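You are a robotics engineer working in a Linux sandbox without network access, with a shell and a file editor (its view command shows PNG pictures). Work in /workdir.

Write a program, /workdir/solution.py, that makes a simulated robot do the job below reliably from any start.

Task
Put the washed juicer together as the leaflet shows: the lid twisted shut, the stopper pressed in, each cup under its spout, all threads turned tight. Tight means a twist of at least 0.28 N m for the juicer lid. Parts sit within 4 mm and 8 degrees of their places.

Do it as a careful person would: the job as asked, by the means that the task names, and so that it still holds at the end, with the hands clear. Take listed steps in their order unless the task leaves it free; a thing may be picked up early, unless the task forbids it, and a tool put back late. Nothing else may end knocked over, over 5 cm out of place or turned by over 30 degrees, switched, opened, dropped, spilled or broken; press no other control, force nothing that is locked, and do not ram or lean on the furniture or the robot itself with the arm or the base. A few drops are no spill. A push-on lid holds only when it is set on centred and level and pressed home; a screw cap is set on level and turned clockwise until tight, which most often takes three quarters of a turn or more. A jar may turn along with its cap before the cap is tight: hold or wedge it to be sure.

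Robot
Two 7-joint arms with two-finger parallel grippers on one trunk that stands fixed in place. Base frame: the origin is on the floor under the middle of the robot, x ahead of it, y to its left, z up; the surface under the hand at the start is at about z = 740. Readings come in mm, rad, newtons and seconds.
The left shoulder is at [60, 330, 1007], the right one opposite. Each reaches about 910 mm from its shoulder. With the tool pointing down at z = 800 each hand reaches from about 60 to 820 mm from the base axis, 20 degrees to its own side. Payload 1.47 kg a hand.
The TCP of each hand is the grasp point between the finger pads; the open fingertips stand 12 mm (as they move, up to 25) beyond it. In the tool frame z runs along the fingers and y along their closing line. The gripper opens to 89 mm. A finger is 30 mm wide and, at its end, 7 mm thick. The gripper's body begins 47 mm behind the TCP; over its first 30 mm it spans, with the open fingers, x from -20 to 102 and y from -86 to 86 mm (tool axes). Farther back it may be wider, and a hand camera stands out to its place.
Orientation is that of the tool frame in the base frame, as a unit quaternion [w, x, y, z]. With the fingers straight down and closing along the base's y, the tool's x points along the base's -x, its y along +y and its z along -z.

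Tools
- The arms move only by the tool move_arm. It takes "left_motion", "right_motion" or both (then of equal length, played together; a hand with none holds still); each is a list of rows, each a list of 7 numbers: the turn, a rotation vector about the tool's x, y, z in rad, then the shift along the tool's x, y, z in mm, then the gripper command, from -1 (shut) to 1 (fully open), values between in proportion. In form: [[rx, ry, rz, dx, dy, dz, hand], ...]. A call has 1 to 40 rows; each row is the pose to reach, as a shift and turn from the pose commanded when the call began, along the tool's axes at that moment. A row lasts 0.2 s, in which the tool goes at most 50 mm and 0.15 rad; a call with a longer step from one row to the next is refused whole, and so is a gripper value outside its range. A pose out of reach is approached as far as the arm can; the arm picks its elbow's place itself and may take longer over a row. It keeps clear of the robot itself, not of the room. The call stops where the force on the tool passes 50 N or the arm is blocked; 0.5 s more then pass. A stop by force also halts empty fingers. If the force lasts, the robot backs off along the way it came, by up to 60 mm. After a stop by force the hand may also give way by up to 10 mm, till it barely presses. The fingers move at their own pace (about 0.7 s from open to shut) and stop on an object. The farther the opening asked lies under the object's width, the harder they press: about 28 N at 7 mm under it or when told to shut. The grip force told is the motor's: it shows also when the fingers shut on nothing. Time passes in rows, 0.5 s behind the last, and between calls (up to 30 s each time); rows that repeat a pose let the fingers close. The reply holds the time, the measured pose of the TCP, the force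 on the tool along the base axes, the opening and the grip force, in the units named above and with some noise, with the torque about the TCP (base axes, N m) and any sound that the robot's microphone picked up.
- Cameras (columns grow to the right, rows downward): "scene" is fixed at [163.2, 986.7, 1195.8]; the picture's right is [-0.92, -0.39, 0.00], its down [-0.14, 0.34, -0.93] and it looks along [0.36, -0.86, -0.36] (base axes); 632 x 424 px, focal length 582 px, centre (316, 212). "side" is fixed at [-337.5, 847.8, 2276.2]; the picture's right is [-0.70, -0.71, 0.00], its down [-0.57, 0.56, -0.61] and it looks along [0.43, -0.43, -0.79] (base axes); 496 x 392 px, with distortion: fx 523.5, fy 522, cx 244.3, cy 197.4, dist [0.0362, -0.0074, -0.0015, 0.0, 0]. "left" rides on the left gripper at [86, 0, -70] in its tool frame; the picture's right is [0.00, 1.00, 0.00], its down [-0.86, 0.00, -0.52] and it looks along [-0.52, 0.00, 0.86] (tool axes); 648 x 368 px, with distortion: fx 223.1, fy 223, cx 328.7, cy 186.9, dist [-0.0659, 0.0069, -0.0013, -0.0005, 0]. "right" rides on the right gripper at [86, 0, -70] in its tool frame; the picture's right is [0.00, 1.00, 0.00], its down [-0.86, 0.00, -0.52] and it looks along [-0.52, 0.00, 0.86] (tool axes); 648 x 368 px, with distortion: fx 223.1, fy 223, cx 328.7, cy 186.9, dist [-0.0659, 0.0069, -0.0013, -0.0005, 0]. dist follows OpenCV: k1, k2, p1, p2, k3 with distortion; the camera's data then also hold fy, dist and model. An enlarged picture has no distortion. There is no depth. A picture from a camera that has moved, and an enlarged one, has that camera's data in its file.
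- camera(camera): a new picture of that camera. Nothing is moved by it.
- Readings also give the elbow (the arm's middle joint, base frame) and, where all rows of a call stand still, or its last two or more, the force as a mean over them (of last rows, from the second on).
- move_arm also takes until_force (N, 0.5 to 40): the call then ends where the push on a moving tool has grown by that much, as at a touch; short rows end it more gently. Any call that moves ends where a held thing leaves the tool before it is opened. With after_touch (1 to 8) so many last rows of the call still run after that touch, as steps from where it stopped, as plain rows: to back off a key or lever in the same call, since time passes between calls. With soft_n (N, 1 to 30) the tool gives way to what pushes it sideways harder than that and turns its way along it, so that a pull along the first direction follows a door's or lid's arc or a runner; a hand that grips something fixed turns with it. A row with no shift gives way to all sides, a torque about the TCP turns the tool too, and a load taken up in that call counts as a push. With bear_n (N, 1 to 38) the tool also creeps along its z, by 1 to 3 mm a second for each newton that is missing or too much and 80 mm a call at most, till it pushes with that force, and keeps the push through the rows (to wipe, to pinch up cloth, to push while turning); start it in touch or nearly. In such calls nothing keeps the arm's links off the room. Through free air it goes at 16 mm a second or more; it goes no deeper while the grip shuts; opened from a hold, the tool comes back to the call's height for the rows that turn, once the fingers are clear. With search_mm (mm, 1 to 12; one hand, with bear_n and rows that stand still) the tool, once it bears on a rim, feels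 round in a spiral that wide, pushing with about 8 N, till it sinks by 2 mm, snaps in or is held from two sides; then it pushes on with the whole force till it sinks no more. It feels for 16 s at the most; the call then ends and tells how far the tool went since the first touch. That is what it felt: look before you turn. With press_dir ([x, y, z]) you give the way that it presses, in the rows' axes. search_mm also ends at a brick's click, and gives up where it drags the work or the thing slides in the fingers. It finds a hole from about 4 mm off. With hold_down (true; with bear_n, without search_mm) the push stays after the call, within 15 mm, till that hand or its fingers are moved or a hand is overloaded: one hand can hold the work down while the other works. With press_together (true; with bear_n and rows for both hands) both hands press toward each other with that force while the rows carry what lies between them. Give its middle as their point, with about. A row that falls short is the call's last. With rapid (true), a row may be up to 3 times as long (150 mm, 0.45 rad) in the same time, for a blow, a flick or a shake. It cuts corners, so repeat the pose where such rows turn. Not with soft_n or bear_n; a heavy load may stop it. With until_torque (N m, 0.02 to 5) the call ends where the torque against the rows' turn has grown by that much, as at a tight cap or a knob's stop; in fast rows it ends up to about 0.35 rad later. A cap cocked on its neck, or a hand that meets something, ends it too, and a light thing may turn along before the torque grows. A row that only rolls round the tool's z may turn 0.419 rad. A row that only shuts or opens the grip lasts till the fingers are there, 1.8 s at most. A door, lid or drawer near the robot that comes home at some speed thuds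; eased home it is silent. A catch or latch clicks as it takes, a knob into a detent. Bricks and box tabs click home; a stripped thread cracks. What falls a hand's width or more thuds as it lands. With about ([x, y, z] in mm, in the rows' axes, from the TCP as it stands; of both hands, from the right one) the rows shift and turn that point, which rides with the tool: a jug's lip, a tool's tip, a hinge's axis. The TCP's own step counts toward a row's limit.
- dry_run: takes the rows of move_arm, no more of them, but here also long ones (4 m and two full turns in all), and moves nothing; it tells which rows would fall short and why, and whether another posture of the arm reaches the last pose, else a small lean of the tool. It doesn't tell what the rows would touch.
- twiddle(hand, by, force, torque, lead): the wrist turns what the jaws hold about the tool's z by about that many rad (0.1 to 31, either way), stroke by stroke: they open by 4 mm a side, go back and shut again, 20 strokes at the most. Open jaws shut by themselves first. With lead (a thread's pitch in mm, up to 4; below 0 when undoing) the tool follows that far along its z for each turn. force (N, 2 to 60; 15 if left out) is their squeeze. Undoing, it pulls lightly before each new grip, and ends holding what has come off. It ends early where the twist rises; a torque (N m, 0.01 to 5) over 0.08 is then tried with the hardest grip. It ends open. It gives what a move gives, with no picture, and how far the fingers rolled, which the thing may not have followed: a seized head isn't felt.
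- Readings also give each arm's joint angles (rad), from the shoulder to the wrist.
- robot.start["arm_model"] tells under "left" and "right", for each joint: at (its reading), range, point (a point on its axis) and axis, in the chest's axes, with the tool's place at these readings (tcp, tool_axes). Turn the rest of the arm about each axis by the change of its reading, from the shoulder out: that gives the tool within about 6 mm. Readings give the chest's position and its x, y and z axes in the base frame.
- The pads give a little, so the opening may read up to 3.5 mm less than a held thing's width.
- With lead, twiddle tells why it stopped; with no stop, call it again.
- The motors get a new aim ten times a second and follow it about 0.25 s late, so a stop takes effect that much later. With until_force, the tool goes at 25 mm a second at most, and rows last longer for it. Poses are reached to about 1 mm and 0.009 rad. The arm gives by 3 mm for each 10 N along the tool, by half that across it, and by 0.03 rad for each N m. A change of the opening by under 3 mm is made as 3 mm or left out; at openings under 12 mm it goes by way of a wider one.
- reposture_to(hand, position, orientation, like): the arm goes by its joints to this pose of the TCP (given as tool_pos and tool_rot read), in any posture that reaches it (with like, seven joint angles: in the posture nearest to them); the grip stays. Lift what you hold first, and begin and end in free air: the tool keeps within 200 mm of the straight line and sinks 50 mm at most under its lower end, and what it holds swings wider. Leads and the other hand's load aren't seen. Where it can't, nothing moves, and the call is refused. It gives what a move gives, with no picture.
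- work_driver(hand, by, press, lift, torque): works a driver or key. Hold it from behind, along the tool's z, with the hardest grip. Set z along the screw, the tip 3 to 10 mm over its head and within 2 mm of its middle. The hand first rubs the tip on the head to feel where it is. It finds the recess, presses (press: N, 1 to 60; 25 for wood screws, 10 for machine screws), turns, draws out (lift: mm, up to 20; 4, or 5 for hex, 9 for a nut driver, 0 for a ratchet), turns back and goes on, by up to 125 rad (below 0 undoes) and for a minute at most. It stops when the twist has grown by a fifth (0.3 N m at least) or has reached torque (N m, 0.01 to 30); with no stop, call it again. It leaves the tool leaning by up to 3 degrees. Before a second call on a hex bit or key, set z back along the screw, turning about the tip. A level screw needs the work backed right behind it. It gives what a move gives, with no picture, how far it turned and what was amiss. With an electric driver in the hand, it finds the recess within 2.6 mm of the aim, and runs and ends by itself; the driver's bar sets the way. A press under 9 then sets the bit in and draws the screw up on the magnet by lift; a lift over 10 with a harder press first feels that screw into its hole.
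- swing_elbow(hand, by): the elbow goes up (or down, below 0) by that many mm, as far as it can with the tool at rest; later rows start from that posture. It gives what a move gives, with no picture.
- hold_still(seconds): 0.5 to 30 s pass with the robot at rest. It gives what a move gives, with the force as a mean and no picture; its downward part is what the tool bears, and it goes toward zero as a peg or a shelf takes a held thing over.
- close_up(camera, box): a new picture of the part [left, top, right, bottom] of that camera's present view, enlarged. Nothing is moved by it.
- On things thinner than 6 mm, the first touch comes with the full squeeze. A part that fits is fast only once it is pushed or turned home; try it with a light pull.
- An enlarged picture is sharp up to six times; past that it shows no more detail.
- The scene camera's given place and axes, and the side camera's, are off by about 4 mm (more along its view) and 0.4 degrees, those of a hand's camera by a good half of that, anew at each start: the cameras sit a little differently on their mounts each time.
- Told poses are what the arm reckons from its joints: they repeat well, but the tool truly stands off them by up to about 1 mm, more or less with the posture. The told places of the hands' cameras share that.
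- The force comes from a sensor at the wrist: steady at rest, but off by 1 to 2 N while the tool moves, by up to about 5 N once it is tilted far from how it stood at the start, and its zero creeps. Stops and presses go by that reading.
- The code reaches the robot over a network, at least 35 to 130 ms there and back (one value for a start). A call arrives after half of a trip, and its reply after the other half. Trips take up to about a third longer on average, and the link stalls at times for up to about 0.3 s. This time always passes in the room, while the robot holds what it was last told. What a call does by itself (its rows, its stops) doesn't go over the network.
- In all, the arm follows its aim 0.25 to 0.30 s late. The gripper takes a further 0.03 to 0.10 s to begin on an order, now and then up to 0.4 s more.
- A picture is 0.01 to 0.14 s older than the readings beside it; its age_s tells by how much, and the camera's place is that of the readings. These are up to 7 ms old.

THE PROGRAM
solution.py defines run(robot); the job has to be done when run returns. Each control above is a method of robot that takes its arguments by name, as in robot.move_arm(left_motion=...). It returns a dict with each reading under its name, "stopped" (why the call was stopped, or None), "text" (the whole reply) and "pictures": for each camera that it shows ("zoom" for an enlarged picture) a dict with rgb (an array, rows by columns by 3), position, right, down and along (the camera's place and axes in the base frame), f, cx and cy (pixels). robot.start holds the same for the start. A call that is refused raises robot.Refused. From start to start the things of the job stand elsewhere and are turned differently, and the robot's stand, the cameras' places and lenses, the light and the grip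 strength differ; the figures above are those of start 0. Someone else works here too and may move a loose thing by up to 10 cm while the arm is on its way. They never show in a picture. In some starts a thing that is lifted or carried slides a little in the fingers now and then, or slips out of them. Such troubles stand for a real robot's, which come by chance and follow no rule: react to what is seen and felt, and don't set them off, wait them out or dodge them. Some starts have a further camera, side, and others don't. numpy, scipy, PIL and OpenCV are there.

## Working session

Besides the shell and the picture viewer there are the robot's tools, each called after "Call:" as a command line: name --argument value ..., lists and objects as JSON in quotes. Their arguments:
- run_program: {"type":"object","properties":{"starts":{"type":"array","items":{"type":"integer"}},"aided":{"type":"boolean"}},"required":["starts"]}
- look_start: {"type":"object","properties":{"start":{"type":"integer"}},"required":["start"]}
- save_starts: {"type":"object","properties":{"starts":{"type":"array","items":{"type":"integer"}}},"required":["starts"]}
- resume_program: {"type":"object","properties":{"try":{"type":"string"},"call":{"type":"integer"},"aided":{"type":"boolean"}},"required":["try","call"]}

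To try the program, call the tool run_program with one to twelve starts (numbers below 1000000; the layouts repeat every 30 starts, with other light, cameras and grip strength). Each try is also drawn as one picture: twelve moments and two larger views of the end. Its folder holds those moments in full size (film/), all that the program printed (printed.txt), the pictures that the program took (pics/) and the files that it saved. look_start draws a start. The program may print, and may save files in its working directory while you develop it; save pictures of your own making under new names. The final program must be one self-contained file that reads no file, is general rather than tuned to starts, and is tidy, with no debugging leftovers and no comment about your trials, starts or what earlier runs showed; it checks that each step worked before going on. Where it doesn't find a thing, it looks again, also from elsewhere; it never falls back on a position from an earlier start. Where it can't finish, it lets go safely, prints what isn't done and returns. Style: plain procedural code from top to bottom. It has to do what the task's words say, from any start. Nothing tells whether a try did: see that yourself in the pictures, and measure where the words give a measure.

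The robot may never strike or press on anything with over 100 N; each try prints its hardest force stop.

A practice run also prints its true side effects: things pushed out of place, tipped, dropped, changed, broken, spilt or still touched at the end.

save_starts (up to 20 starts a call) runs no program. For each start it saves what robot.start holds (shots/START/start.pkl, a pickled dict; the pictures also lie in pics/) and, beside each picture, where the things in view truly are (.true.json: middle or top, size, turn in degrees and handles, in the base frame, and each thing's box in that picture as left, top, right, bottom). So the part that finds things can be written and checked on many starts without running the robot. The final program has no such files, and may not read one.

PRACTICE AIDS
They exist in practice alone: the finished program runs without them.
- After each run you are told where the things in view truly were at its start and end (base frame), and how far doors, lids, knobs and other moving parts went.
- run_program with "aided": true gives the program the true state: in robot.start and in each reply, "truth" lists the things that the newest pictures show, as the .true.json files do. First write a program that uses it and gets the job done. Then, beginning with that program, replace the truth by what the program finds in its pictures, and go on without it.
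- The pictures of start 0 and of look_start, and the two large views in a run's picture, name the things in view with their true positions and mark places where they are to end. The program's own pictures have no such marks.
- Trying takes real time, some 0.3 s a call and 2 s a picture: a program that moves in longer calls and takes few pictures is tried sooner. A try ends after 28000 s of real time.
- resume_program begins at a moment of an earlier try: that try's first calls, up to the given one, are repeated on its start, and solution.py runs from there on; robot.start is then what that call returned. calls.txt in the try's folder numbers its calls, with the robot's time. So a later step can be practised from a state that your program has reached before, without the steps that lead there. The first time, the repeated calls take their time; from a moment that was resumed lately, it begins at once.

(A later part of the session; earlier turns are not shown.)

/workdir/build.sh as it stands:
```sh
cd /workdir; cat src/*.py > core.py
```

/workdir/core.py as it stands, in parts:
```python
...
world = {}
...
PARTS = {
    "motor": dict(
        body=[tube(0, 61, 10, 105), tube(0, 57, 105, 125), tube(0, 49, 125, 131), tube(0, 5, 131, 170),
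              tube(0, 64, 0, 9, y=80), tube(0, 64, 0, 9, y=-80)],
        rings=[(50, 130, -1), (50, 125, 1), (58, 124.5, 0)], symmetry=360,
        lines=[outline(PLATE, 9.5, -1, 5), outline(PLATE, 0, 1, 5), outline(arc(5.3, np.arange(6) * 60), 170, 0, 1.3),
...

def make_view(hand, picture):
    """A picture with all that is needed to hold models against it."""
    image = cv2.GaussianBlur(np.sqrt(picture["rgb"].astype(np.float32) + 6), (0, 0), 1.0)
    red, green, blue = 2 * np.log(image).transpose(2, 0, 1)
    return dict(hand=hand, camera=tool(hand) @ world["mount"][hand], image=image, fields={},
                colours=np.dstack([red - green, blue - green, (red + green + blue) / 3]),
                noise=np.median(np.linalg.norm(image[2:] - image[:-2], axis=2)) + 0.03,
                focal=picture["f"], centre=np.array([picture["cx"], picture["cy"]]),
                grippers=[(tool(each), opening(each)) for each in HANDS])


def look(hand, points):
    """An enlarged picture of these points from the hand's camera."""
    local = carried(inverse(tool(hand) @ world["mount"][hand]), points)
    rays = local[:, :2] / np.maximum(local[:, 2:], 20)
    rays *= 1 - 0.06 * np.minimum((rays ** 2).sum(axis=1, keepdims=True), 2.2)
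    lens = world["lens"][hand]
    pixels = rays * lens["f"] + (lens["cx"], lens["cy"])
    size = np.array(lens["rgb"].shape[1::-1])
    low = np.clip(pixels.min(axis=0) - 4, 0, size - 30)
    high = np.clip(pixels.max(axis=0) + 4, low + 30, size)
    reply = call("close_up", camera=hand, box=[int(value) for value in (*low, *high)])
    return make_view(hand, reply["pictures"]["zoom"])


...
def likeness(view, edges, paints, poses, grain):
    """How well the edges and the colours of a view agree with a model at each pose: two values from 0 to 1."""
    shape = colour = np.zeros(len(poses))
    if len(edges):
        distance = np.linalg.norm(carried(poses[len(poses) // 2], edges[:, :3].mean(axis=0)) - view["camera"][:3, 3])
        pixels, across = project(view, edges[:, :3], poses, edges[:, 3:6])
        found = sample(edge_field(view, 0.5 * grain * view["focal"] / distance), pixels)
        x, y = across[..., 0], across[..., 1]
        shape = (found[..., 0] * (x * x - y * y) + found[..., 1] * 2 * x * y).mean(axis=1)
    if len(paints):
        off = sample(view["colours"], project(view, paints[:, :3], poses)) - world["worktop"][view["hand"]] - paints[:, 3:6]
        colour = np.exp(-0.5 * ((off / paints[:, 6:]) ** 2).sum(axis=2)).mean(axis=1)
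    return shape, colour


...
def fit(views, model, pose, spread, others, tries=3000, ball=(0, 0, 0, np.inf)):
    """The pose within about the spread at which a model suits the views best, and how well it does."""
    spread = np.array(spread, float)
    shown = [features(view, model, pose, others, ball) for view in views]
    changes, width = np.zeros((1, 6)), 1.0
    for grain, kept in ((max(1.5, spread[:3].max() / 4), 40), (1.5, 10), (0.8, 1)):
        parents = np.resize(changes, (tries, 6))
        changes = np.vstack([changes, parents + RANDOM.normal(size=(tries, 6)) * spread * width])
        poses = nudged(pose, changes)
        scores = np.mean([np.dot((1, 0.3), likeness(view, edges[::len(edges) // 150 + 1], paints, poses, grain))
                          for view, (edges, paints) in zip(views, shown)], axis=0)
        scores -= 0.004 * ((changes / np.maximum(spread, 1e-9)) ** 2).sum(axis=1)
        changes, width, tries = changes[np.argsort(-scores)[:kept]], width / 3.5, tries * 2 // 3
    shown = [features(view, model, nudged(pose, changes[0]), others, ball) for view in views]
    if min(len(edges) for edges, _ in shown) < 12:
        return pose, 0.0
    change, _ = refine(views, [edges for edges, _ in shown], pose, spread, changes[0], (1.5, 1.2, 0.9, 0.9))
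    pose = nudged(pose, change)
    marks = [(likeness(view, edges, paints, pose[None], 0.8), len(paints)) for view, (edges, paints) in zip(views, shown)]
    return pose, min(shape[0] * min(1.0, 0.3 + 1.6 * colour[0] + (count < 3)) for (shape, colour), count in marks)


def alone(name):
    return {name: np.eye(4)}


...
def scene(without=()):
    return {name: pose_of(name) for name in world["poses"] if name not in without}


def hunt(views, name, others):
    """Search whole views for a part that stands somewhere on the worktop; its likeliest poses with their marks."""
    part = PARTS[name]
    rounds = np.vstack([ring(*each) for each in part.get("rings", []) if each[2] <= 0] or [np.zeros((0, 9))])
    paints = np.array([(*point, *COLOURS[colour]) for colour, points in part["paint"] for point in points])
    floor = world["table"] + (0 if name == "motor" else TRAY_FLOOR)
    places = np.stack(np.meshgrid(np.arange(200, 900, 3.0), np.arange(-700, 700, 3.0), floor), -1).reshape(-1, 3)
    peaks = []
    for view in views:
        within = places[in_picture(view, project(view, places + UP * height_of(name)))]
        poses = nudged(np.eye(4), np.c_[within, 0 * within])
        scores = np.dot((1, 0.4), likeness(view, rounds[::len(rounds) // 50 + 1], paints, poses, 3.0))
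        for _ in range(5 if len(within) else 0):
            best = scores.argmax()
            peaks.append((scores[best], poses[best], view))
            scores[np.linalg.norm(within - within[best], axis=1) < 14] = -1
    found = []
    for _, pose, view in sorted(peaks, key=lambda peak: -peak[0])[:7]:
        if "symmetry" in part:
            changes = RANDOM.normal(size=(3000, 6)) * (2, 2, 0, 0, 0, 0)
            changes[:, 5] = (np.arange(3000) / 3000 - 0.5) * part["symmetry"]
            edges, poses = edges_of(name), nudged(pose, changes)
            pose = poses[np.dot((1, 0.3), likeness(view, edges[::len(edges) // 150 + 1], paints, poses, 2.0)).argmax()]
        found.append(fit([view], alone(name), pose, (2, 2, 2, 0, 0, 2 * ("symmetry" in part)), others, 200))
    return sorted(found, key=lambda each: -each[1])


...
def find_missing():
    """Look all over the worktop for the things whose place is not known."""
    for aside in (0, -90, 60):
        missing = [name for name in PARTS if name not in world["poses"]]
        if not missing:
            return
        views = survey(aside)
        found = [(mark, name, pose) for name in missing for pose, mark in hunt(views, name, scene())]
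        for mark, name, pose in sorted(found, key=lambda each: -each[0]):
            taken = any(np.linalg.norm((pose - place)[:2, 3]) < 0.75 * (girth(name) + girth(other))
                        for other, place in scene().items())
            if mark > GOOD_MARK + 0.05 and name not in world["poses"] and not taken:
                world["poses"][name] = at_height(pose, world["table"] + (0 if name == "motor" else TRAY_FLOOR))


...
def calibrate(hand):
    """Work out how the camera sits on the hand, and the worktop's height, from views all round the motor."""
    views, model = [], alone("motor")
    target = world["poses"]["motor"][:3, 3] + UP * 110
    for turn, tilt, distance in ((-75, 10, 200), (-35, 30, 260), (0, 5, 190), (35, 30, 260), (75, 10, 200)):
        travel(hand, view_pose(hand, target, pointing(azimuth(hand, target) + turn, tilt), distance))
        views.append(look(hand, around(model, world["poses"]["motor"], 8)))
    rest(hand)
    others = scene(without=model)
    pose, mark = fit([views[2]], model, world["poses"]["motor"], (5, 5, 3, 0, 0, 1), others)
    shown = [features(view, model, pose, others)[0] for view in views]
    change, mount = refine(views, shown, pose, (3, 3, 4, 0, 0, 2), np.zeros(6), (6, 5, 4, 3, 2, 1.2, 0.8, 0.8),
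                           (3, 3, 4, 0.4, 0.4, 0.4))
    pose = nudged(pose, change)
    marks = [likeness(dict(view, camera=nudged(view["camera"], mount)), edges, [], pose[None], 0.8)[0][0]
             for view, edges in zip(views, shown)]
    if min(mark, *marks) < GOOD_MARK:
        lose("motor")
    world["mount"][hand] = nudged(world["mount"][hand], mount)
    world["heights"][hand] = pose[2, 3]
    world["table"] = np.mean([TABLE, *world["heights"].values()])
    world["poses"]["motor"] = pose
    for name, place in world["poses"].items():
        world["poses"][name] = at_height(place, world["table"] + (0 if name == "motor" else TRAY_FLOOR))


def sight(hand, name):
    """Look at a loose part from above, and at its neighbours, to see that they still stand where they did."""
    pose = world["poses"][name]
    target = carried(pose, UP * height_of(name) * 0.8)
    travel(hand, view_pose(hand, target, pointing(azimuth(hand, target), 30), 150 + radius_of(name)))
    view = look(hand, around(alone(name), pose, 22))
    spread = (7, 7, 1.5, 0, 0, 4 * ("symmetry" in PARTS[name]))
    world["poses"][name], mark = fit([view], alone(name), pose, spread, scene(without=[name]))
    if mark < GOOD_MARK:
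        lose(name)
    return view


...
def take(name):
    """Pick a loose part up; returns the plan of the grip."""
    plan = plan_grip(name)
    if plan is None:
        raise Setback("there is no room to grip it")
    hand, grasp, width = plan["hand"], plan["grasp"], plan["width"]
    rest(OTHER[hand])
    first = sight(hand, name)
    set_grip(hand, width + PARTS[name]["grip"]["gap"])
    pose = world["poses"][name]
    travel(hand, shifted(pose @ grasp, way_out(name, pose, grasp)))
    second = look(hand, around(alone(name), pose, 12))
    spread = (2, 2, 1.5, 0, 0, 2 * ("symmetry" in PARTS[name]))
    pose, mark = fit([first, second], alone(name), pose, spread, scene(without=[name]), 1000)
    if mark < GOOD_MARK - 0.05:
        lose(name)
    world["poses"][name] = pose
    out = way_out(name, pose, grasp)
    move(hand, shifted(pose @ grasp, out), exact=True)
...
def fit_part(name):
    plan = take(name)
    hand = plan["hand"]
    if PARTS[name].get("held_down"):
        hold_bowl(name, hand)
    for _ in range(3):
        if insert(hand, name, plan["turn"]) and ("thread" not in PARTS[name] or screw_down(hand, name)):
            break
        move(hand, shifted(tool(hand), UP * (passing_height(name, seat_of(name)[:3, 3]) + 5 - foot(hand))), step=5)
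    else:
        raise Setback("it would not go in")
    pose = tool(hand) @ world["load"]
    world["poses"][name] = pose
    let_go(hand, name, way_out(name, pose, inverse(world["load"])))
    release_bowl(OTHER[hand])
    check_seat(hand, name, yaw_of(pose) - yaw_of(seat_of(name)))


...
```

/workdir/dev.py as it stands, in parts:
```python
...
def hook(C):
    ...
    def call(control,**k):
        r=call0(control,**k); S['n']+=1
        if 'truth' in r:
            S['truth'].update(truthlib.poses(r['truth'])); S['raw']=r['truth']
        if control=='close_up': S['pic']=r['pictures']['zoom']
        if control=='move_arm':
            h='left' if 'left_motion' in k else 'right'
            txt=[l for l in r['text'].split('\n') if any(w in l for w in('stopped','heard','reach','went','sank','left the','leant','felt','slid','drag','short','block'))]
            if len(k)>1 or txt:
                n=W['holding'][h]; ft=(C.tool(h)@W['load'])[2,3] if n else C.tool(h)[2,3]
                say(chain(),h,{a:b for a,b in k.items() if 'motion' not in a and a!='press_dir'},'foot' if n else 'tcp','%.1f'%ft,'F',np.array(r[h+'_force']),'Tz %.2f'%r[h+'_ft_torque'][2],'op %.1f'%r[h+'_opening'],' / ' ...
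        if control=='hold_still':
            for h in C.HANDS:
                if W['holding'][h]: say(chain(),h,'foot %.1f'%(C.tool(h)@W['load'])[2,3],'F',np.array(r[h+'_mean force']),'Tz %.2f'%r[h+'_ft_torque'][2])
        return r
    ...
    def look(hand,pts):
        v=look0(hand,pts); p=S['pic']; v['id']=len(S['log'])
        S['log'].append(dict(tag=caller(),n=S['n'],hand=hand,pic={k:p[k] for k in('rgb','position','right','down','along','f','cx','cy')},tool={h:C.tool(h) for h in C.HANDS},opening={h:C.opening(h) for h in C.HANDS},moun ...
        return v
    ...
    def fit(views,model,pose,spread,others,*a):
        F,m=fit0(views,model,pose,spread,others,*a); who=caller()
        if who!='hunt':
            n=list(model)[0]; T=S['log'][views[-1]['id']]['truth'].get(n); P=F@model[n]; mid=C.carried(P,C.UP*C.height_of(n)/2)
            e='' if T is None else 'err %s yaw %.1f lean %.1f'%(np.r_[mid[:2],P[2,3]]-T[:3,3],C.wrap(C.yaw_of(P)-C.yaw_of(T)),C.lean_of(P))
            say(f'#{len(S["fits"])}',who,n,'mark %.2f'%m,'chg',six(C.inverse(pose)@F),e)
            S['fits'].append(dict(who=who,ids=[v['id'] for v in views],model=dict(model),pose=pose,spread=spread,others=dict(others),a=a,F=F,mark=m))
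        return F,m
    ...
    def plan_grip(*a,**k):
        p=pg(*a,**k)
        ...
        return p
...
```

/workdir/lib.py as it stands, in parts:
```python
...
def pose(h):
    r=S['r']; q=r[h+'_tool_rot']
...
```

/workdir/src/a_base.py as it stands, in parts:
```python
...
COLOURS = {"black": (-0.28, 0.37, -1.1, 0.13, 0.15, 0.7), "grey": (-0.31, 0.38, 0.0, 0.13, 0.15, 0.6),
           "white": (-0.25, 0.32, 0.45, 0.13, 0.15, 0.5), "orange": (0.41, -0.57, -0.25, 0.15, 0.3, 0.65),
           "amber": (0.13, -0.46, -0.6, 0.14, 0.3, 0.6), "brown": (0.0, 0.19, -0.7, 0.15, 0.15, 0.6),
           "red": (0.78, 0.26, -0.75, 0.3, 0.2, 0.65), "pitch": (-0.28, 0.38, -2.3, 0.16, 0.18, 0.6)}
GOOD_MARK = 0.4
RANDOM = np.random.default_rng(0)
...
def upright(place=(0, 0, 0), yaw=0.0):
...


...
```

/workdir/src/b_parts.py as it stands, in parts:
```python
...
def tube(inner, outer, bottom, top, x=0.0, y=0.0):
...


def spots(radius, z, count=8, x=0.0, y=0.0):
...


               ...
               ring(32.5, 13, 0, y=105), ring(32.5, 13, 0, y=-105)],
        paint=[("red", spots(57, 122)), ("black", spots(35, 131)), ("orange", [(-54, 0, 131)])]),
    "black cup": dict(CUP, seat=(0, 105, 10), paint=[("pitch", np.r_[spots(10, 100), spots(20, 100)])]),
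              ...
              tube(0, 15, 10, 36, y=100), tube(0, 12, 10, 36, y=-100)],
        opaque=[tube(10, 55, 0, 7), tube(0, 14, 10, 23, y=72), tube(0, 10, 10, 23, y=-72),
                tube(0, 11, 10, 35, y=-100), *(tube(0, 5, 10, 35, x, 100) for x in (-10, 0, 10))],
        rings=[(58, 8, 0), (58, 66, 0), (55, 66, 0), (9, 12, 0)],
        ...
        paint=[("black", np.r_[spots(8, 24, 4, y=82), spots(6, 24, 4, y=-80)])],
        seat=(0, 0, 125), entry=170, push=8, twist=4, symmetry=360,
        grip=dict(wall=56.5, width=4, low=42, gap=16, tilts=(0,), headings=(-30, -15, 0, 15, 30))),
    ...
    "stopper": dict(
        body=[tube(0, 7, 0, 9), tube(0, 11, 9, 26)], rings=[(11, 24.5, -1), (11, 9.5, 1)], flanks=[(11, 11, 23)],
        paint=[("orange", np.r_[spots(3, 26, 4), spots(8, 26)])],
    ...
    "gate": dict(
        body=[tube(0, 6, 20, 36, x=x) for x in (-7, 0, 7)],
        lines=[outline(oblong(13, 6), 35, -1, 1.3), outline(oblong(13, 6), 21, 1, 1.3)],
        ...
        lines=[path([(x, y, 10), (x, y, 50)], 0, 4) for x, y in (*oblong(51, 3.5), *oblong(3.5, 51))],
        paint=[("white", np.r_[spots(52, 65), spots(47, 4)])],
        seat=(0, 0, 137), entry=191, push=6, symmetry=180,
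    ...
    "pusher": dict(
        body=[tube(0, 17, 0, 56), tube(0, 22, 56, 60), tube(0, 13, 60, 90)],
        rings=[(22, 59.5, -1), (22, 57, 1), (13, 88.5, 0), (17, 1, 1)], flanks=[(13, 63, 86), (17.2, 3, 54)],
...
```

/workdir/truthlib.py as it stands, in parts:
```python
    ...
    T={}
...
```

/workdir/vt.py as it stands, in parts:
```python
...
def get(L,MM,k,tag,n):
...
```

View /workdir/m.png

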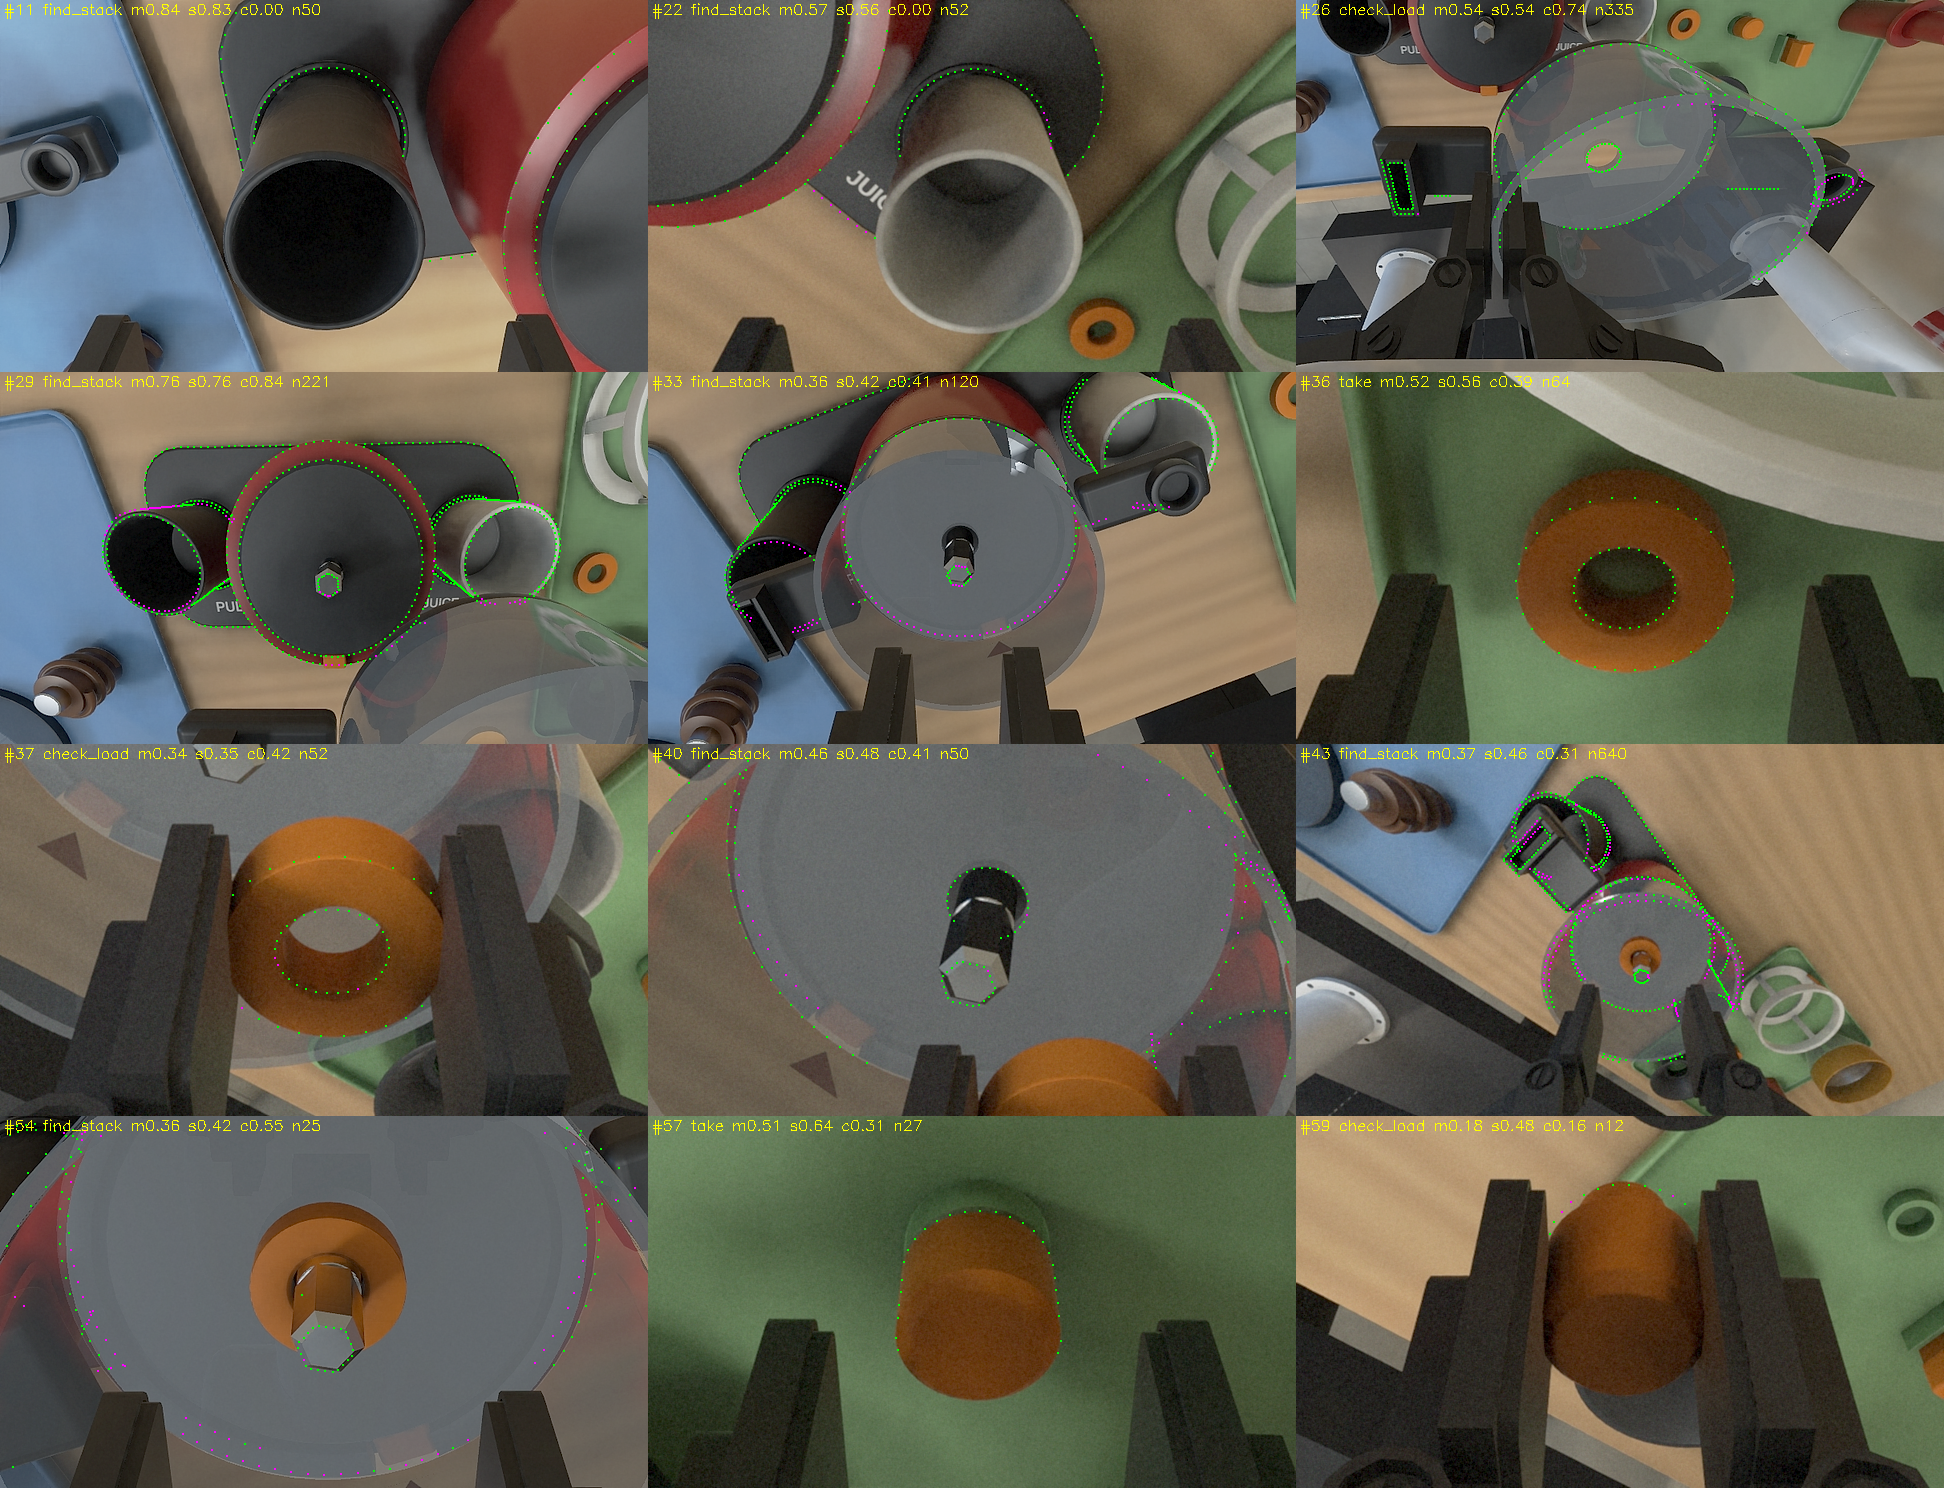

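```bash
cd /workdir; cat > ed.py <<'E'
def sub(f,*pairs):
    p='/workdir/src/'+[x for x in __import__('os').listdir('/workdir/src') if x.startswith(f)][0]; s=open(p).read()
    for a,b in zip(pairs[::2],pairs[1::2]):
        assert s.count(a)>=1,('missing',a)
        s=s.replace(a,b)
    open(p,'w').write(s)
def fn(f,name,new):
    """replace a top-level function"""
    import re
    p='/workdir/src/'+[x for x in __import__('os').listdir('/workdir/src') if x.startswith(f)][0]; s=open(p).read()
    a=s.index('def '+name+'('); m=re.search(r'\n\n\n(?=\S)|\n*\Z',s[a:]); s=s[:a]+new.strip('\n')+s[a+m.start():]
    if not new.strip(): s=s.replace('\n\n\n\n\n\n','\n\n\n')
    open(p,'w').write(s)
E
python - <<'E'
from ed import *
sub('a','"orange": (0.41, -0.57, -0.25, 0.15, 0.3, 0.65)','"orange": (0.41, -0.52, -0.5, 0.17, 0.33, 0.9)','GOOD_MARK = 0.4','GOOD_MARK = 0.33')
sub('b','("orange", [(-54, 0, 131)])]),','("orange", spots(2, 129, x=-55))],\n        alike=(0, 180)),',
'''opaque=[tube(10, 55, 0, 7), tube(0, 14, 10, 23, y=72), tube(0, 10, 10, 23, y=-72),
                tube(0, 11, 10, 35, y=-100), *(tube(0, 5, 10, 35, x, 100) for x in (-10, 0, 10))],''',
'''opaque=[tube(10, 57, 0, 7), *(tube(0, 16, 10, 23, y=y) for y in (70, 80, 90, 99)),
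                *(tube(0, 11, 10, 23, y=-y) for y in (65, 75, 85, 95, 104)),
                tube(8, 11, 10, 35, y=-100), *(tube(0, 5.5, 10, 35, x, 100) for x in (-11, -4, 4, 11))],''',
'push=8, twist=4, symmetry=360,','push=8, twist=4, symmetry=360, alike=(0, 180),',
'''body=[tube(0, 7, 0, 9), tube(0, 11, 9, 26)], rings=[(11, 24.5, -1), (11, 9.5, 1)], flanks=[(11, 11, 23)],''',
'''body=[tube(0, 7, 0, 9), tube(0, 11, 9, 26)], opaque=[tube(0, 7, 0, 9), tube(0, 11, 10, 24)],
        rings=[(11, 24.5, -1), (11, 9.5, 1), (7, 0.5, 1)], flanks=[(11, 11, 23)],''',
'''body=[tube(0, 6, 20, 36, x=x) for x in (-7, 0, 7)],''','''body=[tube(0, 6, 20, 36, x=x) for x in (-7, 0, 7)], opaque=[tube(0, 6, 22, 34, x=x) for x in (-7, 0, 7)],''',
'''paint=[("white", np.r_[spots(52, 65), spots(47, 4)])],''','''paint=[("white", np.r_[spots(52, 65), spots(47, 4)]),
               ("orange", [(51 * side, 5.5 * side, z) for side in (1, -1) for z in (15, 25, 35, 45)])], alike=(0, 90),''',
'''body=[tube(0, 17, 0, 56), tube(0, 22, 56, 60), tube(0, 13, 60, 90)],''','''body=[tube(0, 17, 0, 56), tube(0, 22, 56, 60), tube(0, 13, 60, 92)],
        opaque=[tube(0, 17, 0, 56), tube(0, 22, 57, 59), tube(0, 13, 60, 88)],''')
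sub('e','def make_view(hand, picture):','def make_view(hand, picture, distance):',
'''    image = cv2.GaussianBlur(np.sqrt(picture["rgb"].astype(np.float32) + 6), (0, 0), 1.0)''','''    image = cv2.GaussianBlur(np.sqrt(picture["rgb"].astype(np.float32) + 6), (0, 0), max(1.0, 0.3 * picture["f"] / distance))''',
'reply["pictures"]["zoom"])','reply["pictures"]["zoom"], local[:, 2].mean())',
'''    marks = [(likeness(view, edges, paints, pose[None], 0.8), len(paints)) for view, (edges, paints) in zip(views, shown)]
    return pose, min(shape[0] * min(1.0, 0.3 + 1.6 * colour[0] + (count < 3)) for (shape, colour), count in marks)''',
'''    marks = [likeness(view, edges, paints, pose[None], 0.8) for view, (edges, paints) in zip(views, shown)]
    return pose, min(shape[0] * (0.35 + 0.65 * np.sqrt(colour[0])) for shape, colour in marks)''',
'''    shape = colour = np.zeros(len(poses))''','''    shape, colour = np.zeros(len(poses)), np.full(len(poses), 0.7)''','    if len(paints):','    if len(paints) > 2:',
'''def alone(name):''','''def fit_standing(views, name, pose, reach, tries=3000):
    """Fit an upright part that may be off by about the reach, and may face the wrong way if its sides look alike."""
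    spread = (reach, reach, 1.5, 0, 0, (1 + reach / 2) * ("symmetry" in PARTS[name]))
    found = [fit(views, alone(name), pose @ upright(yaw=yaw), spread, scene(without=[name]), tries)
             for yaw in PARTS[name].get("alike", [0])]
    return max(found, key=lambda each: each[1])


def alone(name):''',
'''found.append(fit([view], alone(name), pose, (2, 2, 2, 0, 0, 2 * ("symmetry" in part)), others, 200))''','''found.append(fit_standing([view], name, pose, 2, 200))''','def hunt(views, name, others):','def hunt(views, name):')
sub('f','hunt(views, name, scene())','hunt(views, name)',
'''pose, mark = fit([views[2]], model, world["poses"]["motor"], (5, 5, 3, 0, 0, 1), others)''','''pose, mark = fit_standing(views[2:3], "motor", world["poses"]["motor"], 5)''',
'''    spread = (7, 7, 1.5, 0, 0, 4 * ("symmetry" in PARTS[name]))
    world["poses"][name], mark = fit([view], alone(name), pose, spread, scene(without=[name]))''','''    world["poses"][name], mark = fit_standing([view], name, pose, 7)''')
sub('g','''    first = sight(hand, name)
''','''    first = sight(hand, name)
    plan = plan_grip(name, [hand]) or plan
    grasp, width = plan["grasp"], plan["width"]
''','''hand, grasp, width = plan["hand"], plan["grasp"], plan["width"]''','''hand = plan["hand"]''')
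E
sed -i 's/v=C.make_view(l\[.hand.\],l\[.pic.\])/v=C.make_view(l["hand"],l["pic"],l.get("dist",200))/' vt.py
sed -i "s/S\['log'\].append(dict(tag=caller(),/S['log'].append(dict(tag=caller(),dist=C.carried(C.inverse(v['camera']),pts)[:,2].mean(),/; s/if who!='hunt':/if who=='fit_standing': who=caller(3)\n        if who!='hunt':/" dev.py; sh build.sh; python -c "import core"
```

```text
(no output)
```

Call:
run_program --starts '[0,9,8,22]' --aided true

```text
start 0: the program ran to its end; ended at 368 s after 243 calls; force stops 0; side effects: juicer gate is still touched; picture: runs/016_start0/film.png
truly, at the start (base frame, mm): juicer motor middle [506.0, 110.0, 825.0], turned -96.0 degrees; black pulp cup middle [330.0, 325.0, 794.0], turned -90.0 degrees; white juice cup middle [336.0, -300.0, 794.0], turned -90.0 degrees; juicing bowl middle [542.0, 417.0, 777.0], turned -90.0 degrees; orange shaft seal middle [456.0, -105.0, 748.0], turned -90.0 degrees; white wiper cage middle [558.0, -132.0, 776.0], turned -90.0 degrees; juicer strainer middle [561.0, -280.0, 782.0], turned -90.0 degrees; brown auger middle [428.0, 347.0, 784.0], turned -90.0 degrees; black hopper middle [355.0, -130.0, 765.0], turned -90.0 degrees; red pusher middle [440.0, -300.0, 790.0], turned -90.0 degrees; orange pulp gate middle [413.0, -227.0, 762.0], turned -90.0 degrees; juicer lid middle [360.0, 480.0, 798.0], turned -90.0 degrees; orange juice stopper middle [446.0, -170.0, 757.0], turned -90.0 degrees; blue tray middle [450.0, 417.0, 746.0], turned -90.0 degrees; green tray middle [458.0, -205.0, 748.0], turned -90.0 degrees
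truly, at the end (base frame, mm): juicer motor middle [506.0, 110.0, 825.0], turned -96.0 degrees; black pulp cup middle [517.0, 213.0, 800.0], turned 98.0 degrees; white juice cup middle [495.0, 5.0, 800.0], turned -126.0 degrees; juicing bowl middle [506.0, 110.0, 898.0], turned -97.0 degrees; orange shaft seal middle [506.0, 110.0, 881.0], turned -51.0 degrees; white wiper cage middle [558.0, -132.0, 776.0], turned -90.0 degrees; juicer strainer middle [561.0, -280.0, 782.0], turned -90.0 degrees; brown auger middle [428.0, 347.0, 784.0], turned -90.0 degrees; black hopper middle [355.0, -130.0, 765.0], turned -90.0 degrees; red pusher middle [440.0, -300.0, 790.0], turned -90.0 degrees; orange pulp gate middle [413.0, -226.0, 773.0], turned -90.0 degrees; juicer lid middle [360.0, 480.0, 798.0], turned -90.0 degrees; orange juice stopper middle [495.0, 13.0, 905.0], turned -82.0 degrees; green tray middle [458.0, -205.0, 748.0], turned -90.0 degrees; tea towel middle [50.0, -575.0, 999.0], its own corners [[266.0, -569.0, 847.0], [-153.0, -563.0, 833.0], [-162.0, -582.0, 852.0], [245.0, -591.0, 835.0]], 6% lying open
gate: the right arm did not get where it was sent

start 9: the program ran to its end; ended at 375 s after 241 calls; force stops 0; side effects: juicer gate is still touched; picture: runs/016_start9/film.png
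truly, at the start (base frame, mm): juicer motor middle [546.0, 21.0, 825.0], turned -92.0 degrees; black pulp cup middle [388.0, 233.0, 794.0], turned -90.0 degrees; white juice cup middle [386.0, -400.0, 794.0], turned -90.0 degrees; juicing bowl middle [600.0, 325.0, 777.0], turned -90.0 degrees; orange shaft seal middle [506.0, -205.0, 748.0], turned -90.0 degrees; white wiper cage middle [608.0, -232.0, 776.0], turned -90.0 degrees; juicer strainer middle [611.0, -380.0, 782.0], turned -90.0 degrees; brown auger middle [486.0, 255.0, 784.0], turned -90.0 degrees; black hopper middle [405.0, -230.0, 765.0], turned -90.0 degrees; red pusher middle [490.0, -400.0, 790.0], turned -90.0 degrees; orange pulp gate middle [463.0, -327.0, 762.0], turned -90.0 degrees; juicer lid middle [418.0, 388.0, 798.0], turned -90.0 degrees; orange juice stopper middle [496.0, -270.0, 757.0], turned -90.0 degrees; green tray middle [508.0, -305.0, 748.0], turned -90.0 degrees; blue tray middle [508.0, 325.0, 746.0], turned -90.0 degrees; juicer leaflet middle [804.0, 290.0, 873.0], turned -94.0 degrees
truly, at the end (base frame, mm): juicer motor middle [546.0, 21.0, 825.0], turned -92.0 degrees; black pulp cup middle [549.0, 126.0, 800.0], turned -137.0 degrees; white juice cup middle [542.0, -84.0, 800.0], turned -17.0 degrees; juicing bowl middle [546.0, 21.0, 898.0], turned -91.0 degrees; orange shaft seal middle [546.0, 21.0, 881.0], turned -46.0 degrees; white wiper cage middle [608.0, -232.0, 776.0], turned -90.0 degrees; juicer strainer middle [611.0, -380.0, 782.0], turned -90.0 degrees; brown auger middle [486.0, 255.0, 784.0], turned -90.0 degrees; black hopper middle [405.0, -230.0, 765.0], turned -90.0 degrees; red pusher middle [490.0, -400.0, 790.0], turned -90.0 degrees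; orange pulp gate middle [462.0, -327.0, 772.0], turned -90.0 degrees; juicer lid middle [418.0, 388.0, 798.0], turned -90.0 degrees; orange juice stopper middle [544.0, -77.0, 905.0], turned -73.0 degrees; green tray middle [508.0, -305.0, 748.0], turned -90.0 degrees
gate: the right arm did not get where it was sent

start 8: the program ran to its end; ended at 367 s after 250 calls; force stops 0; side effects: juicer gate is still touched; picture: runs/016_start8/film.png
truly, at the start (base frame, mm): juicer motor middle [539.0, 115.0, 825.0], turned -85.0 degrees; black pulp cup middle [392.0, 336.0, 794.0], turned -91.0 degrees; white juice cup middle [386.0, -300.0, 794.0], turned -90.0 degrees; juicing bowl middle [606.0, 423.0, 777.0], turned -91.0 degrees; orange shaft seal middle [506.0, -105.0, 748.0], turned -90.0 degrees; white wiper cage middle [608.0, -132.0, 776.0], turned -90.0 degrees; juicer strainer middle [611.0, -280.0, 782.0], turned -90.0 degrees; brown auger middle [490.0, 356.0, 784.0], turned -91.0 degrees; black hopper middle [405.0, -130.0, 765.0], turned -90.0 degrees; red pusher middle [490.0, -300.0, 790.0], turned -90.0 degrees; orange pulp gate middle [463.0, -227.0, 762.0], turned -90.0 degrees; juicer lid middle [425.0, 490.0, 798.0], turned -91.0 degrees; orange juice stopper middle [496.0, -170.0, 757.0], turned -90.0 degrees; green tray middle [508.0, -205.0, 748.0], turned -90.0 degrees
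truly, at the end (base frame, mm): juicer motor middle [539.0, 115.0, 825.0], turned -85.0 degrees; black pulp cup middle [530.0, 219.0, 800.0], turned -146.0 degrees; white juice cup middle [549.0, 11.0, 800.0], turned -25.0 degrees; juicing bowl middle [539.0, 114.0, 898.0], turned -85.0 degrees; orange shaft seal middle [539.0, 114.0, 881.0], turned -58.0 degrees; white wiper cage middle [608.0, -132.0, 776.0], turned -90.0 degrees; juicer strainer middle [611.0, -280.0, 782.0], turned -90.0 degrees; brown auger middle [490.0, 356.0, 784.0], turned -91.0 degrees; black hopper middle [405.0, -130.0, 765.0], turned -90.0 degrees; red pusher middle [490.0, -300.0, 790.0], turned -90.0 degrees; orange pulp gate middle [463.0, -226.0, 773.0], turned -90.0 degrees; juicer lid middle [425.0, 490.0, 798.0], turned -91.0 degrees; orange juice stopper middle [547.0, 17.0, 905.0], turned -69.0 degrees; green tray middle [508.0, -205.0, 748.0], turned -90.0 degrees; tea towel middle [100.0, -575.0, 999.0], its own corners [[316.0, -569.0, 847.0], [-103.0, -563.0, 833.0], [-112.0, -582.0, 852.0], [295.0, -591.0, 835.0]], 6% lying open
gate: the right arm did not get where it was sent

start 22: the program ran to its end; ended at 392 s after 268 calls; force stops 0; side effects: juicer gate is still touched; picture: runs/016_start22/film.png
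truly, at the start (base frame, mm): juicer motor middle [492.0, 162.0, 825.0], turned -86.0 degrees; black pulp cup middle [338.0, 383.0, 794.0], turned -90.0 degrees; white juice cup middle [336.0, -250.0, 794.0], turned -90.0 degrees; juicing bowl middle [550.0, 475.0, 777.0], turned -90.0 degrees; orange shaft seal middle [456.0, -55.0, 748.0], turned -90.0 degrees; white wiper cage middle [558.0, -82.0, 776.0], turned -90.0 degrees; juicer strainer middle [561.0, -230.0, 782.0], turned -90.0 degrees; brown auger middle [436.0, 405.0, 784.0], turned -90.0 degrees; black hopper middle [355.0, -80.0, 765.0], turned -90.0 degrees; red pusher middle [440.0, -250.0, 790.0], turned -90.0 degrees; orange pulp gate middle [413.0, -177.0, 762.0], turned -90.0 degrees; juicer lid middle [368.0, 538.0, 798.0], turned -90.0 degrees; orange juice stopper middle [446.0, -120.0, 757.0], turned -90.0 degrees; green tray middle [458.0, -155.0, 748.0], turned -90.0 degrees
truly, at the end (base frame, mm): juicer motor middle [492.0, 162.0, 825.0], turned -86.0 degrees; black pulp cup middle [486.0, 266.0, 800.0], turned -162.0 degrees; white juice cup middle [500.0, 58.0, 800.0], turned 43.0 degrees; juicing bowl middle [493.0, 161.0, 898.0], turned -86.0 degrees; orange shaft seal middle [493.0, 161.0, 881.0], turned -40.0 degrees; white wiper cage middle [558.0, -82.0, 776.0], turned -90.0 degrees; juicer strainer middle [561.0, -230.0, 782.0], turned -90.0 degrees; brown auger middle [436.0, 405.0, 784.0], turned -90.0 degrees; black hopper middle [355.0, -80.0, 765.0], turned -90.0 degrees; red pusher middle [440.0, -250.0, 790.0], turned -90.0 degrees; orange pulp gate middle [413.0, -178.0, 774.0], turned -89.0 degrees; juicer lid middle [368.0, 538.0, 798.0], turned -90.0 degrees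; orange juice stopper middle [500.0, 64.0, 905.0], turned -73.0 degrees; green tray middle [458.0, -155.0, 748.0], turned -90.0 degrees; tea towel middle [50.0, -525.0, 999.0], its own corners [[266.0, -519.0, 847.0], [-153.0, -513.0, 833.0], [-162.0, -532.0, 852.0], [245.0, -541.0, 835.0]], 6% lying open
black cup: the black cup is not where it was
gate: the right arm did not get where it was sent
```

```bash
cd /workdir; sed -i "s/' \/ '.join(t\[:150\] for t in txt))/' \/ '.join(t.replace('the force on the tool changed by as much as was asked','touch').replace(\"; the commanded pose now lies on the row's line, as far along as the hand has come\",'')[:260] for t in txt))/" dev.py; sed -n '/===== stopper/,$p' runs/016_start0/dev.txt | cut -c1-330; sed -n '/===== stopper/,$p' runs/016_start9/dev.txt | cut -c1-330
```

```text
[176] ===== stopper t=274
[176] plan right heading 30 tilt 0 turn 15 cost 2.7
[179] #49 sight stopper mark 0.75 chg [-1.5 -0.5 -0.2  0.   0.   0. ] err [ 0.5  0.2 -0.2] yaw 0.0 lean 0.0
[179] plan right heading 30 tilt 0 turn 15 cost 2.7
[182] #50 take stopper mark 0.65 chg [-0.2 -0.   0.2  0.   0.   0. ] err [0.3 0.2 0. ] yaw 0.0 lean 0.0
[186] feel_way<take<fit_part right {'until_force': 6} tcp 780.8 F [-0.1  0.  -0.5] Tz 0.01 op 34.1 
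[195] feel_way<hold_bowl<fit_part left {'until_force': 3} tcp 955.4 F [0.3 0.  0.8] Tz -0.01 op 0.0 stopped in row 12 (left hand): the force on the tool changed by as much as was asked; the commanded pose now lies on the row's line, as far along as t
[196] bear<hold_bowl<fit_part left {'bear_n': 16, 'hold_down': True} tcp 955.4 F [-0.9  0.5 15.7] Tz -0.03 op 0.0 
[199] #51 check_load stopper mark 0.45 chg [-0.4 -0.1  0.2  0.  -0.5  0. ] err [ 0.3 -0.5  0. ] yaw -0.3 lean 0.3
[199] #52 check_load stopper mark 0.53 chg [-1.1 -0.   2.   0.  -1.9  0. ] err [-0.7 -1.4 -1.8] yaw -0.3 lean 1.7
[200] #53 find_stack motor mark 0.45 chg [ 2.8 -0.6  0.   0.   0.  -0.5] err [ 1.5 -0.5 -0.1] yaw -1.0 lean 0.0
[201] #54 find_stack motor mark 0.49 chg [-1.   1.8  0.   0.   0.   0.1] err [ 0.6  1.4 -0.1] yaw -1.0 lean 0.0
[203] #55 check_load stopper mark 0.53 chg [ 0.2  0.  -0.2 -0.   0.2 -0. ] err [-1.1 -0.8 -0.7] yaw -0.2 lean 0.1
[203] #56 check_load stopper mark 0.55 chg [ 0.3  0.  -0.5  0.   0.5 -0. ] err [-0.9 -0.7 -0.3] yaw -0.2 lean 0.4
[207] load_on<insert<fit_part right foot 905.0 F [-0.1  0.1 -0.5] Tz 0.00
[208] feel_way<insert<fit_part right {'until_force': 3} foot 898.7 F [ 0.1 -0.1 -0.6] Tz 0.02 op 21.6 stopped in row 7 (right hand): the force on the tool changed by as much as was asked; the commanded pose now lies on the row's line, as far along as t
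[209] bear<insert<fit_part right {'bear_n': 28, 'search_mm': 4} foot 889.7 F [-1.7 -1.4  1.1] Tz 0.02 op 21.6 the right tool went since the first touch: [-1.1, -0.3, -8.9] / heard: snap / stopped in row 2 (right hand): it sank and bears again, or is held from two sides; the commanded pose is now the measured one
[210] bear<insert<fit_part right {'bear_n': 28} foot 886.1 F [-9.9 -9.2 27.5] Tz 0.04 op 21.6 
[211] load_on<unload<insert right foot 886.1 F [-9.8 -9.2 27.6] Tz 0.04
[213] load_on<unload<insert right foot 886.2 F [1.8 0.8 9.9] Tz 0.00
[215] load_on<unload<insert right foot 885.9 F [2.  1.7 5.8] Tz -0.06
[217] load_on<unload<insert right foot 885.9 F [2.5 2.5 2.9] Tz -0.08
[219] load_on<unload<insert right foot 885.9 F [1.7 2.  1.9] Tz -0.06
[222] feel_way<let_go<fit_part right {'until_force': 10} tcp 950.2 F [ 0.   0.  -0.6] Tz 0.01 op 31.7 
[227] #57 find_stack motor mark 0.51 chg [ 0.4 -1.1  0.   0.   0.  -0.2] err [ 0.9  0.2 -0.1] yaw -1.2 lean 0.0
[228] #58 find_stack motor mark 0.62 chg [-0.1 -0.5  0.   0.   0.  -0. ] err [ 0.7 -0.2 -0.1] yaw -1.2 lean 0.0
[228] #59 check_seat stopper mark 0.74 chg [ 0.5  1.6 -2.4 -0.6  0.2  0. ] err [-1.  -0.7 -2.5] yaw -0.5 lean 0.6
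[228] ===== gate t=343
[228] plan left heading 1 tilt 15 turn 0 cost 6.1
[232] #60 sight gate mark 0.69 chg [-1.2 -0.  -0.6  0.   0.  -0.5] err [ 0.6  0.7 -0.6] yaw 0.0 lean 0.0
[232] plan left heading 0 tilt 15 turn 0 cost 6.1
[235] #61 take gate mark 0.66 chg [-0.1 -0.1 -0.   0.   0.  -0.3] err [ 0.6  0.6 -0.7] yaw -0.3 lean 0.0
[239] feel_way<take<fit_part left {'until_force': 6} tcp 794.1 F [ 0.2 -0.2  0.9] Tz 0.00 op 24.0 
[243] follow<travel<hold_bowl right {} tcp 1095.1 F [-0.3 -0.4 -0.7] Tz 0.02 op 0.0 right hand out of reach, approached as far as the arm can: row 4 (row 4: the arm would meet the other arm; short by 20.0 mm and 0.0 rad)
[243] end ['black cup', 'white cup', 'bowl', 'seal', 'stopper'] table 739.9466916226753
[175] ===== stopper t=281
[175] plan right heading 15 tilt 0 turn 15 cost 2.6
[178] #49 sight stopper mark 0.79 chg [ 0.  -0.5 -0.2  0.   0.   0. ] err [ 0.2  0.7 -0. ] yaw 0.0 lean 0.0
[178] plan right heading 15 tilt 0 turn 15 cost 2.6
[181] #50 take stopper mark 0.75 chg [-0.2 -0.  -0.3  0.   0.   0. ] err [-0.   0.7 -0.3] yaw 0.0 lean 0.0
[185] feel_way<take<fit_part right {'until_force': 6} tcp 780.2 F [ 0.  -0.6  0.4] Tz -0.01 op 33.7 
[194] feel_way<hold_bowl<fit_part left {'until_force': 3} tcp 955.7 F [-0.4  0.1  0.9] Tz 0.01 op 0.0 stopped in row 10 (left hand): the force on the tool changed by as much as was asked; the commanded pose now lies on the row's line, as far along as t
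[195] bear<hold_bowl<fit_part left {'bear_n': 16, 'hold_down': True} tcp 955.6 F [-3.9  3.3 16.1] Tz -0.02 op 0.0 
[198] #51 check_load stopper mark 0.37 chg [ 0.7  0.1  0.2 -0.   0.2  0. ] err [0.2 0.9 2.3] yaw -2.9 lean 0.1
[198] #52 check_load stopper mark 0.59 chg [-1.1  0.1  4.1 -0.  -1.9 -0. ] err [-2.  -0.4 -1.6] yaw -2.9 lean 2.0
[199] #53 find_stack motor mark 0.52 chg [ 1.5 -1.   0.   0.   0.  -0.4] err [-0.2 -0.1  0.1] yaw -0.3 lean 0.0
[200] #54 find_stack motor mark 0.60 chg [-0.6  1.4  0.   0.   0.   0.1] err [-0.8  1.3  0.1] yaw -0.3 lean 0.0
[202] #55 check_load stopper mark 0.54 chg [ 0.1 -0.  -0.1 -0.   0.2 -0. ] err [-1.3 -0.4  0.1] yaw -3.4 lean 0.3
[202] #56 check_load stopper mark 0.61 chg [-0.3  0.  -0.1 -0.   0.9 -0. ] err [-1.3 -0.4  0.1] yaw -3.4 lean 0.9
[206] load_on<insert<fit_part right foot 906.2 F [ 0.1 -0.2  0.2] Tz 0.01
[207] feel_way<insert<fit_part right {'until_force': 3} foot 898.7 F [ 0.  -0.4  0.4] Tz 0.01 op 21.8 stopped in row 8 (right hand): the force on the tool changed by as much as was asked; the commanded pose now lies on the row's line, as far along as t
[208] bear<insert<fit_part right {'bear_n': 28, 'search_mm': 4} foot 889.9 F [-1.9 -1.5  1.6] Tz 0.00 op 21.8 the right tool went since the first touch: [-0.2, -0.9, -8.6] / heard: snap / stopped in row 2 (right hand): it sank and bears again, or is held from two sides; the commanded pose is now the measured one
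[209] bear<insert<fit_part right {'bear_n': 28} foot 887.4 F [-8.1 -4.9 26.4] Tz 0.01 op 21.8 
[210] load_on<unload<insert right foot 887.4 F [-8.  -5.  26.4] Tz 0.00
[212] load_on<unload<insert right foot 887.4 F [ 1.3 -0.7 11.6] Tz 0.02
[214] load_on<unload<insert right foot 887.4 F [2.7 1.5 5.6] Tz -0.02
[216] load_on<unload<insert right foot 887.4 F [1.7 0.7 4.7] Tz -0.02
[218] load_on<unload<insert right foot 887.4 F [2.4 1.2 2.1] Tz -0.02
[221] feel_way<let_go<fit_part right {'until_force': 10} tcp 951.8 F [ 0.3 -0.4  0.3] Tz 0.01 op 31.6 
[226] #57 find_stack motor mark 0.49 chg [ 0.4 -0.3  0.   0.   0.   0.2] err [-0.4  1.   0.1] yaw -0.0 lean 0.0
[227] #58 find_stack motor mark 0.63 chg [-0.3  0.7  0.   0.   0.   0. ] err [-0.8  1.7  0.1] yaw -0.0 lean 0.0
[227] #59 check_seat stopper mark 0.78 chg [ 0.7  0.4 -0.5 -0.1  0.2  0. ] err [-0.5  1.1 -0.3] yaw -3.9 lean 0.2
[227] ===== gate t=350
[227] plan left heading -92 tilt 25 turn 0 cost 12.5
[231] #60 sight gate mark 0.76 chg [-1.6 -2.3 -0.2  0.   0.   1.3] err [-0.6 -0.8 -0. ] yaw -0.8 lean 0.0
[231] plan left heading -91 tilt 25 turn 0 cost 12.5
[234] #61 take gate mark 0.74 chg [0.  0.  0.4 0.  0.  0.1] err [-0.5 -0.7  0.4] yaw -0.6 lean 0.0
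[237] feel_way<take<fit_part left {'until_force': 6} tcp 794.8 F [-0.5  0.5  0. ] Tz 0.04 op 38.1 
[241] follow<travel<hold_bowl right {} tcp 1063.1 F [ 0.3 -0.5  0.3] Tz -0.01 op 0.0 right hand out of reach, approached as far as the arm can: row 7 (row 7: the arm would meet the other arm; short by 34.0 mm and 0.0 rad)
[241] end ['black cup', 'white cup', 'bowl', 'seal', 'stopper'] table 740.1464869782549
```

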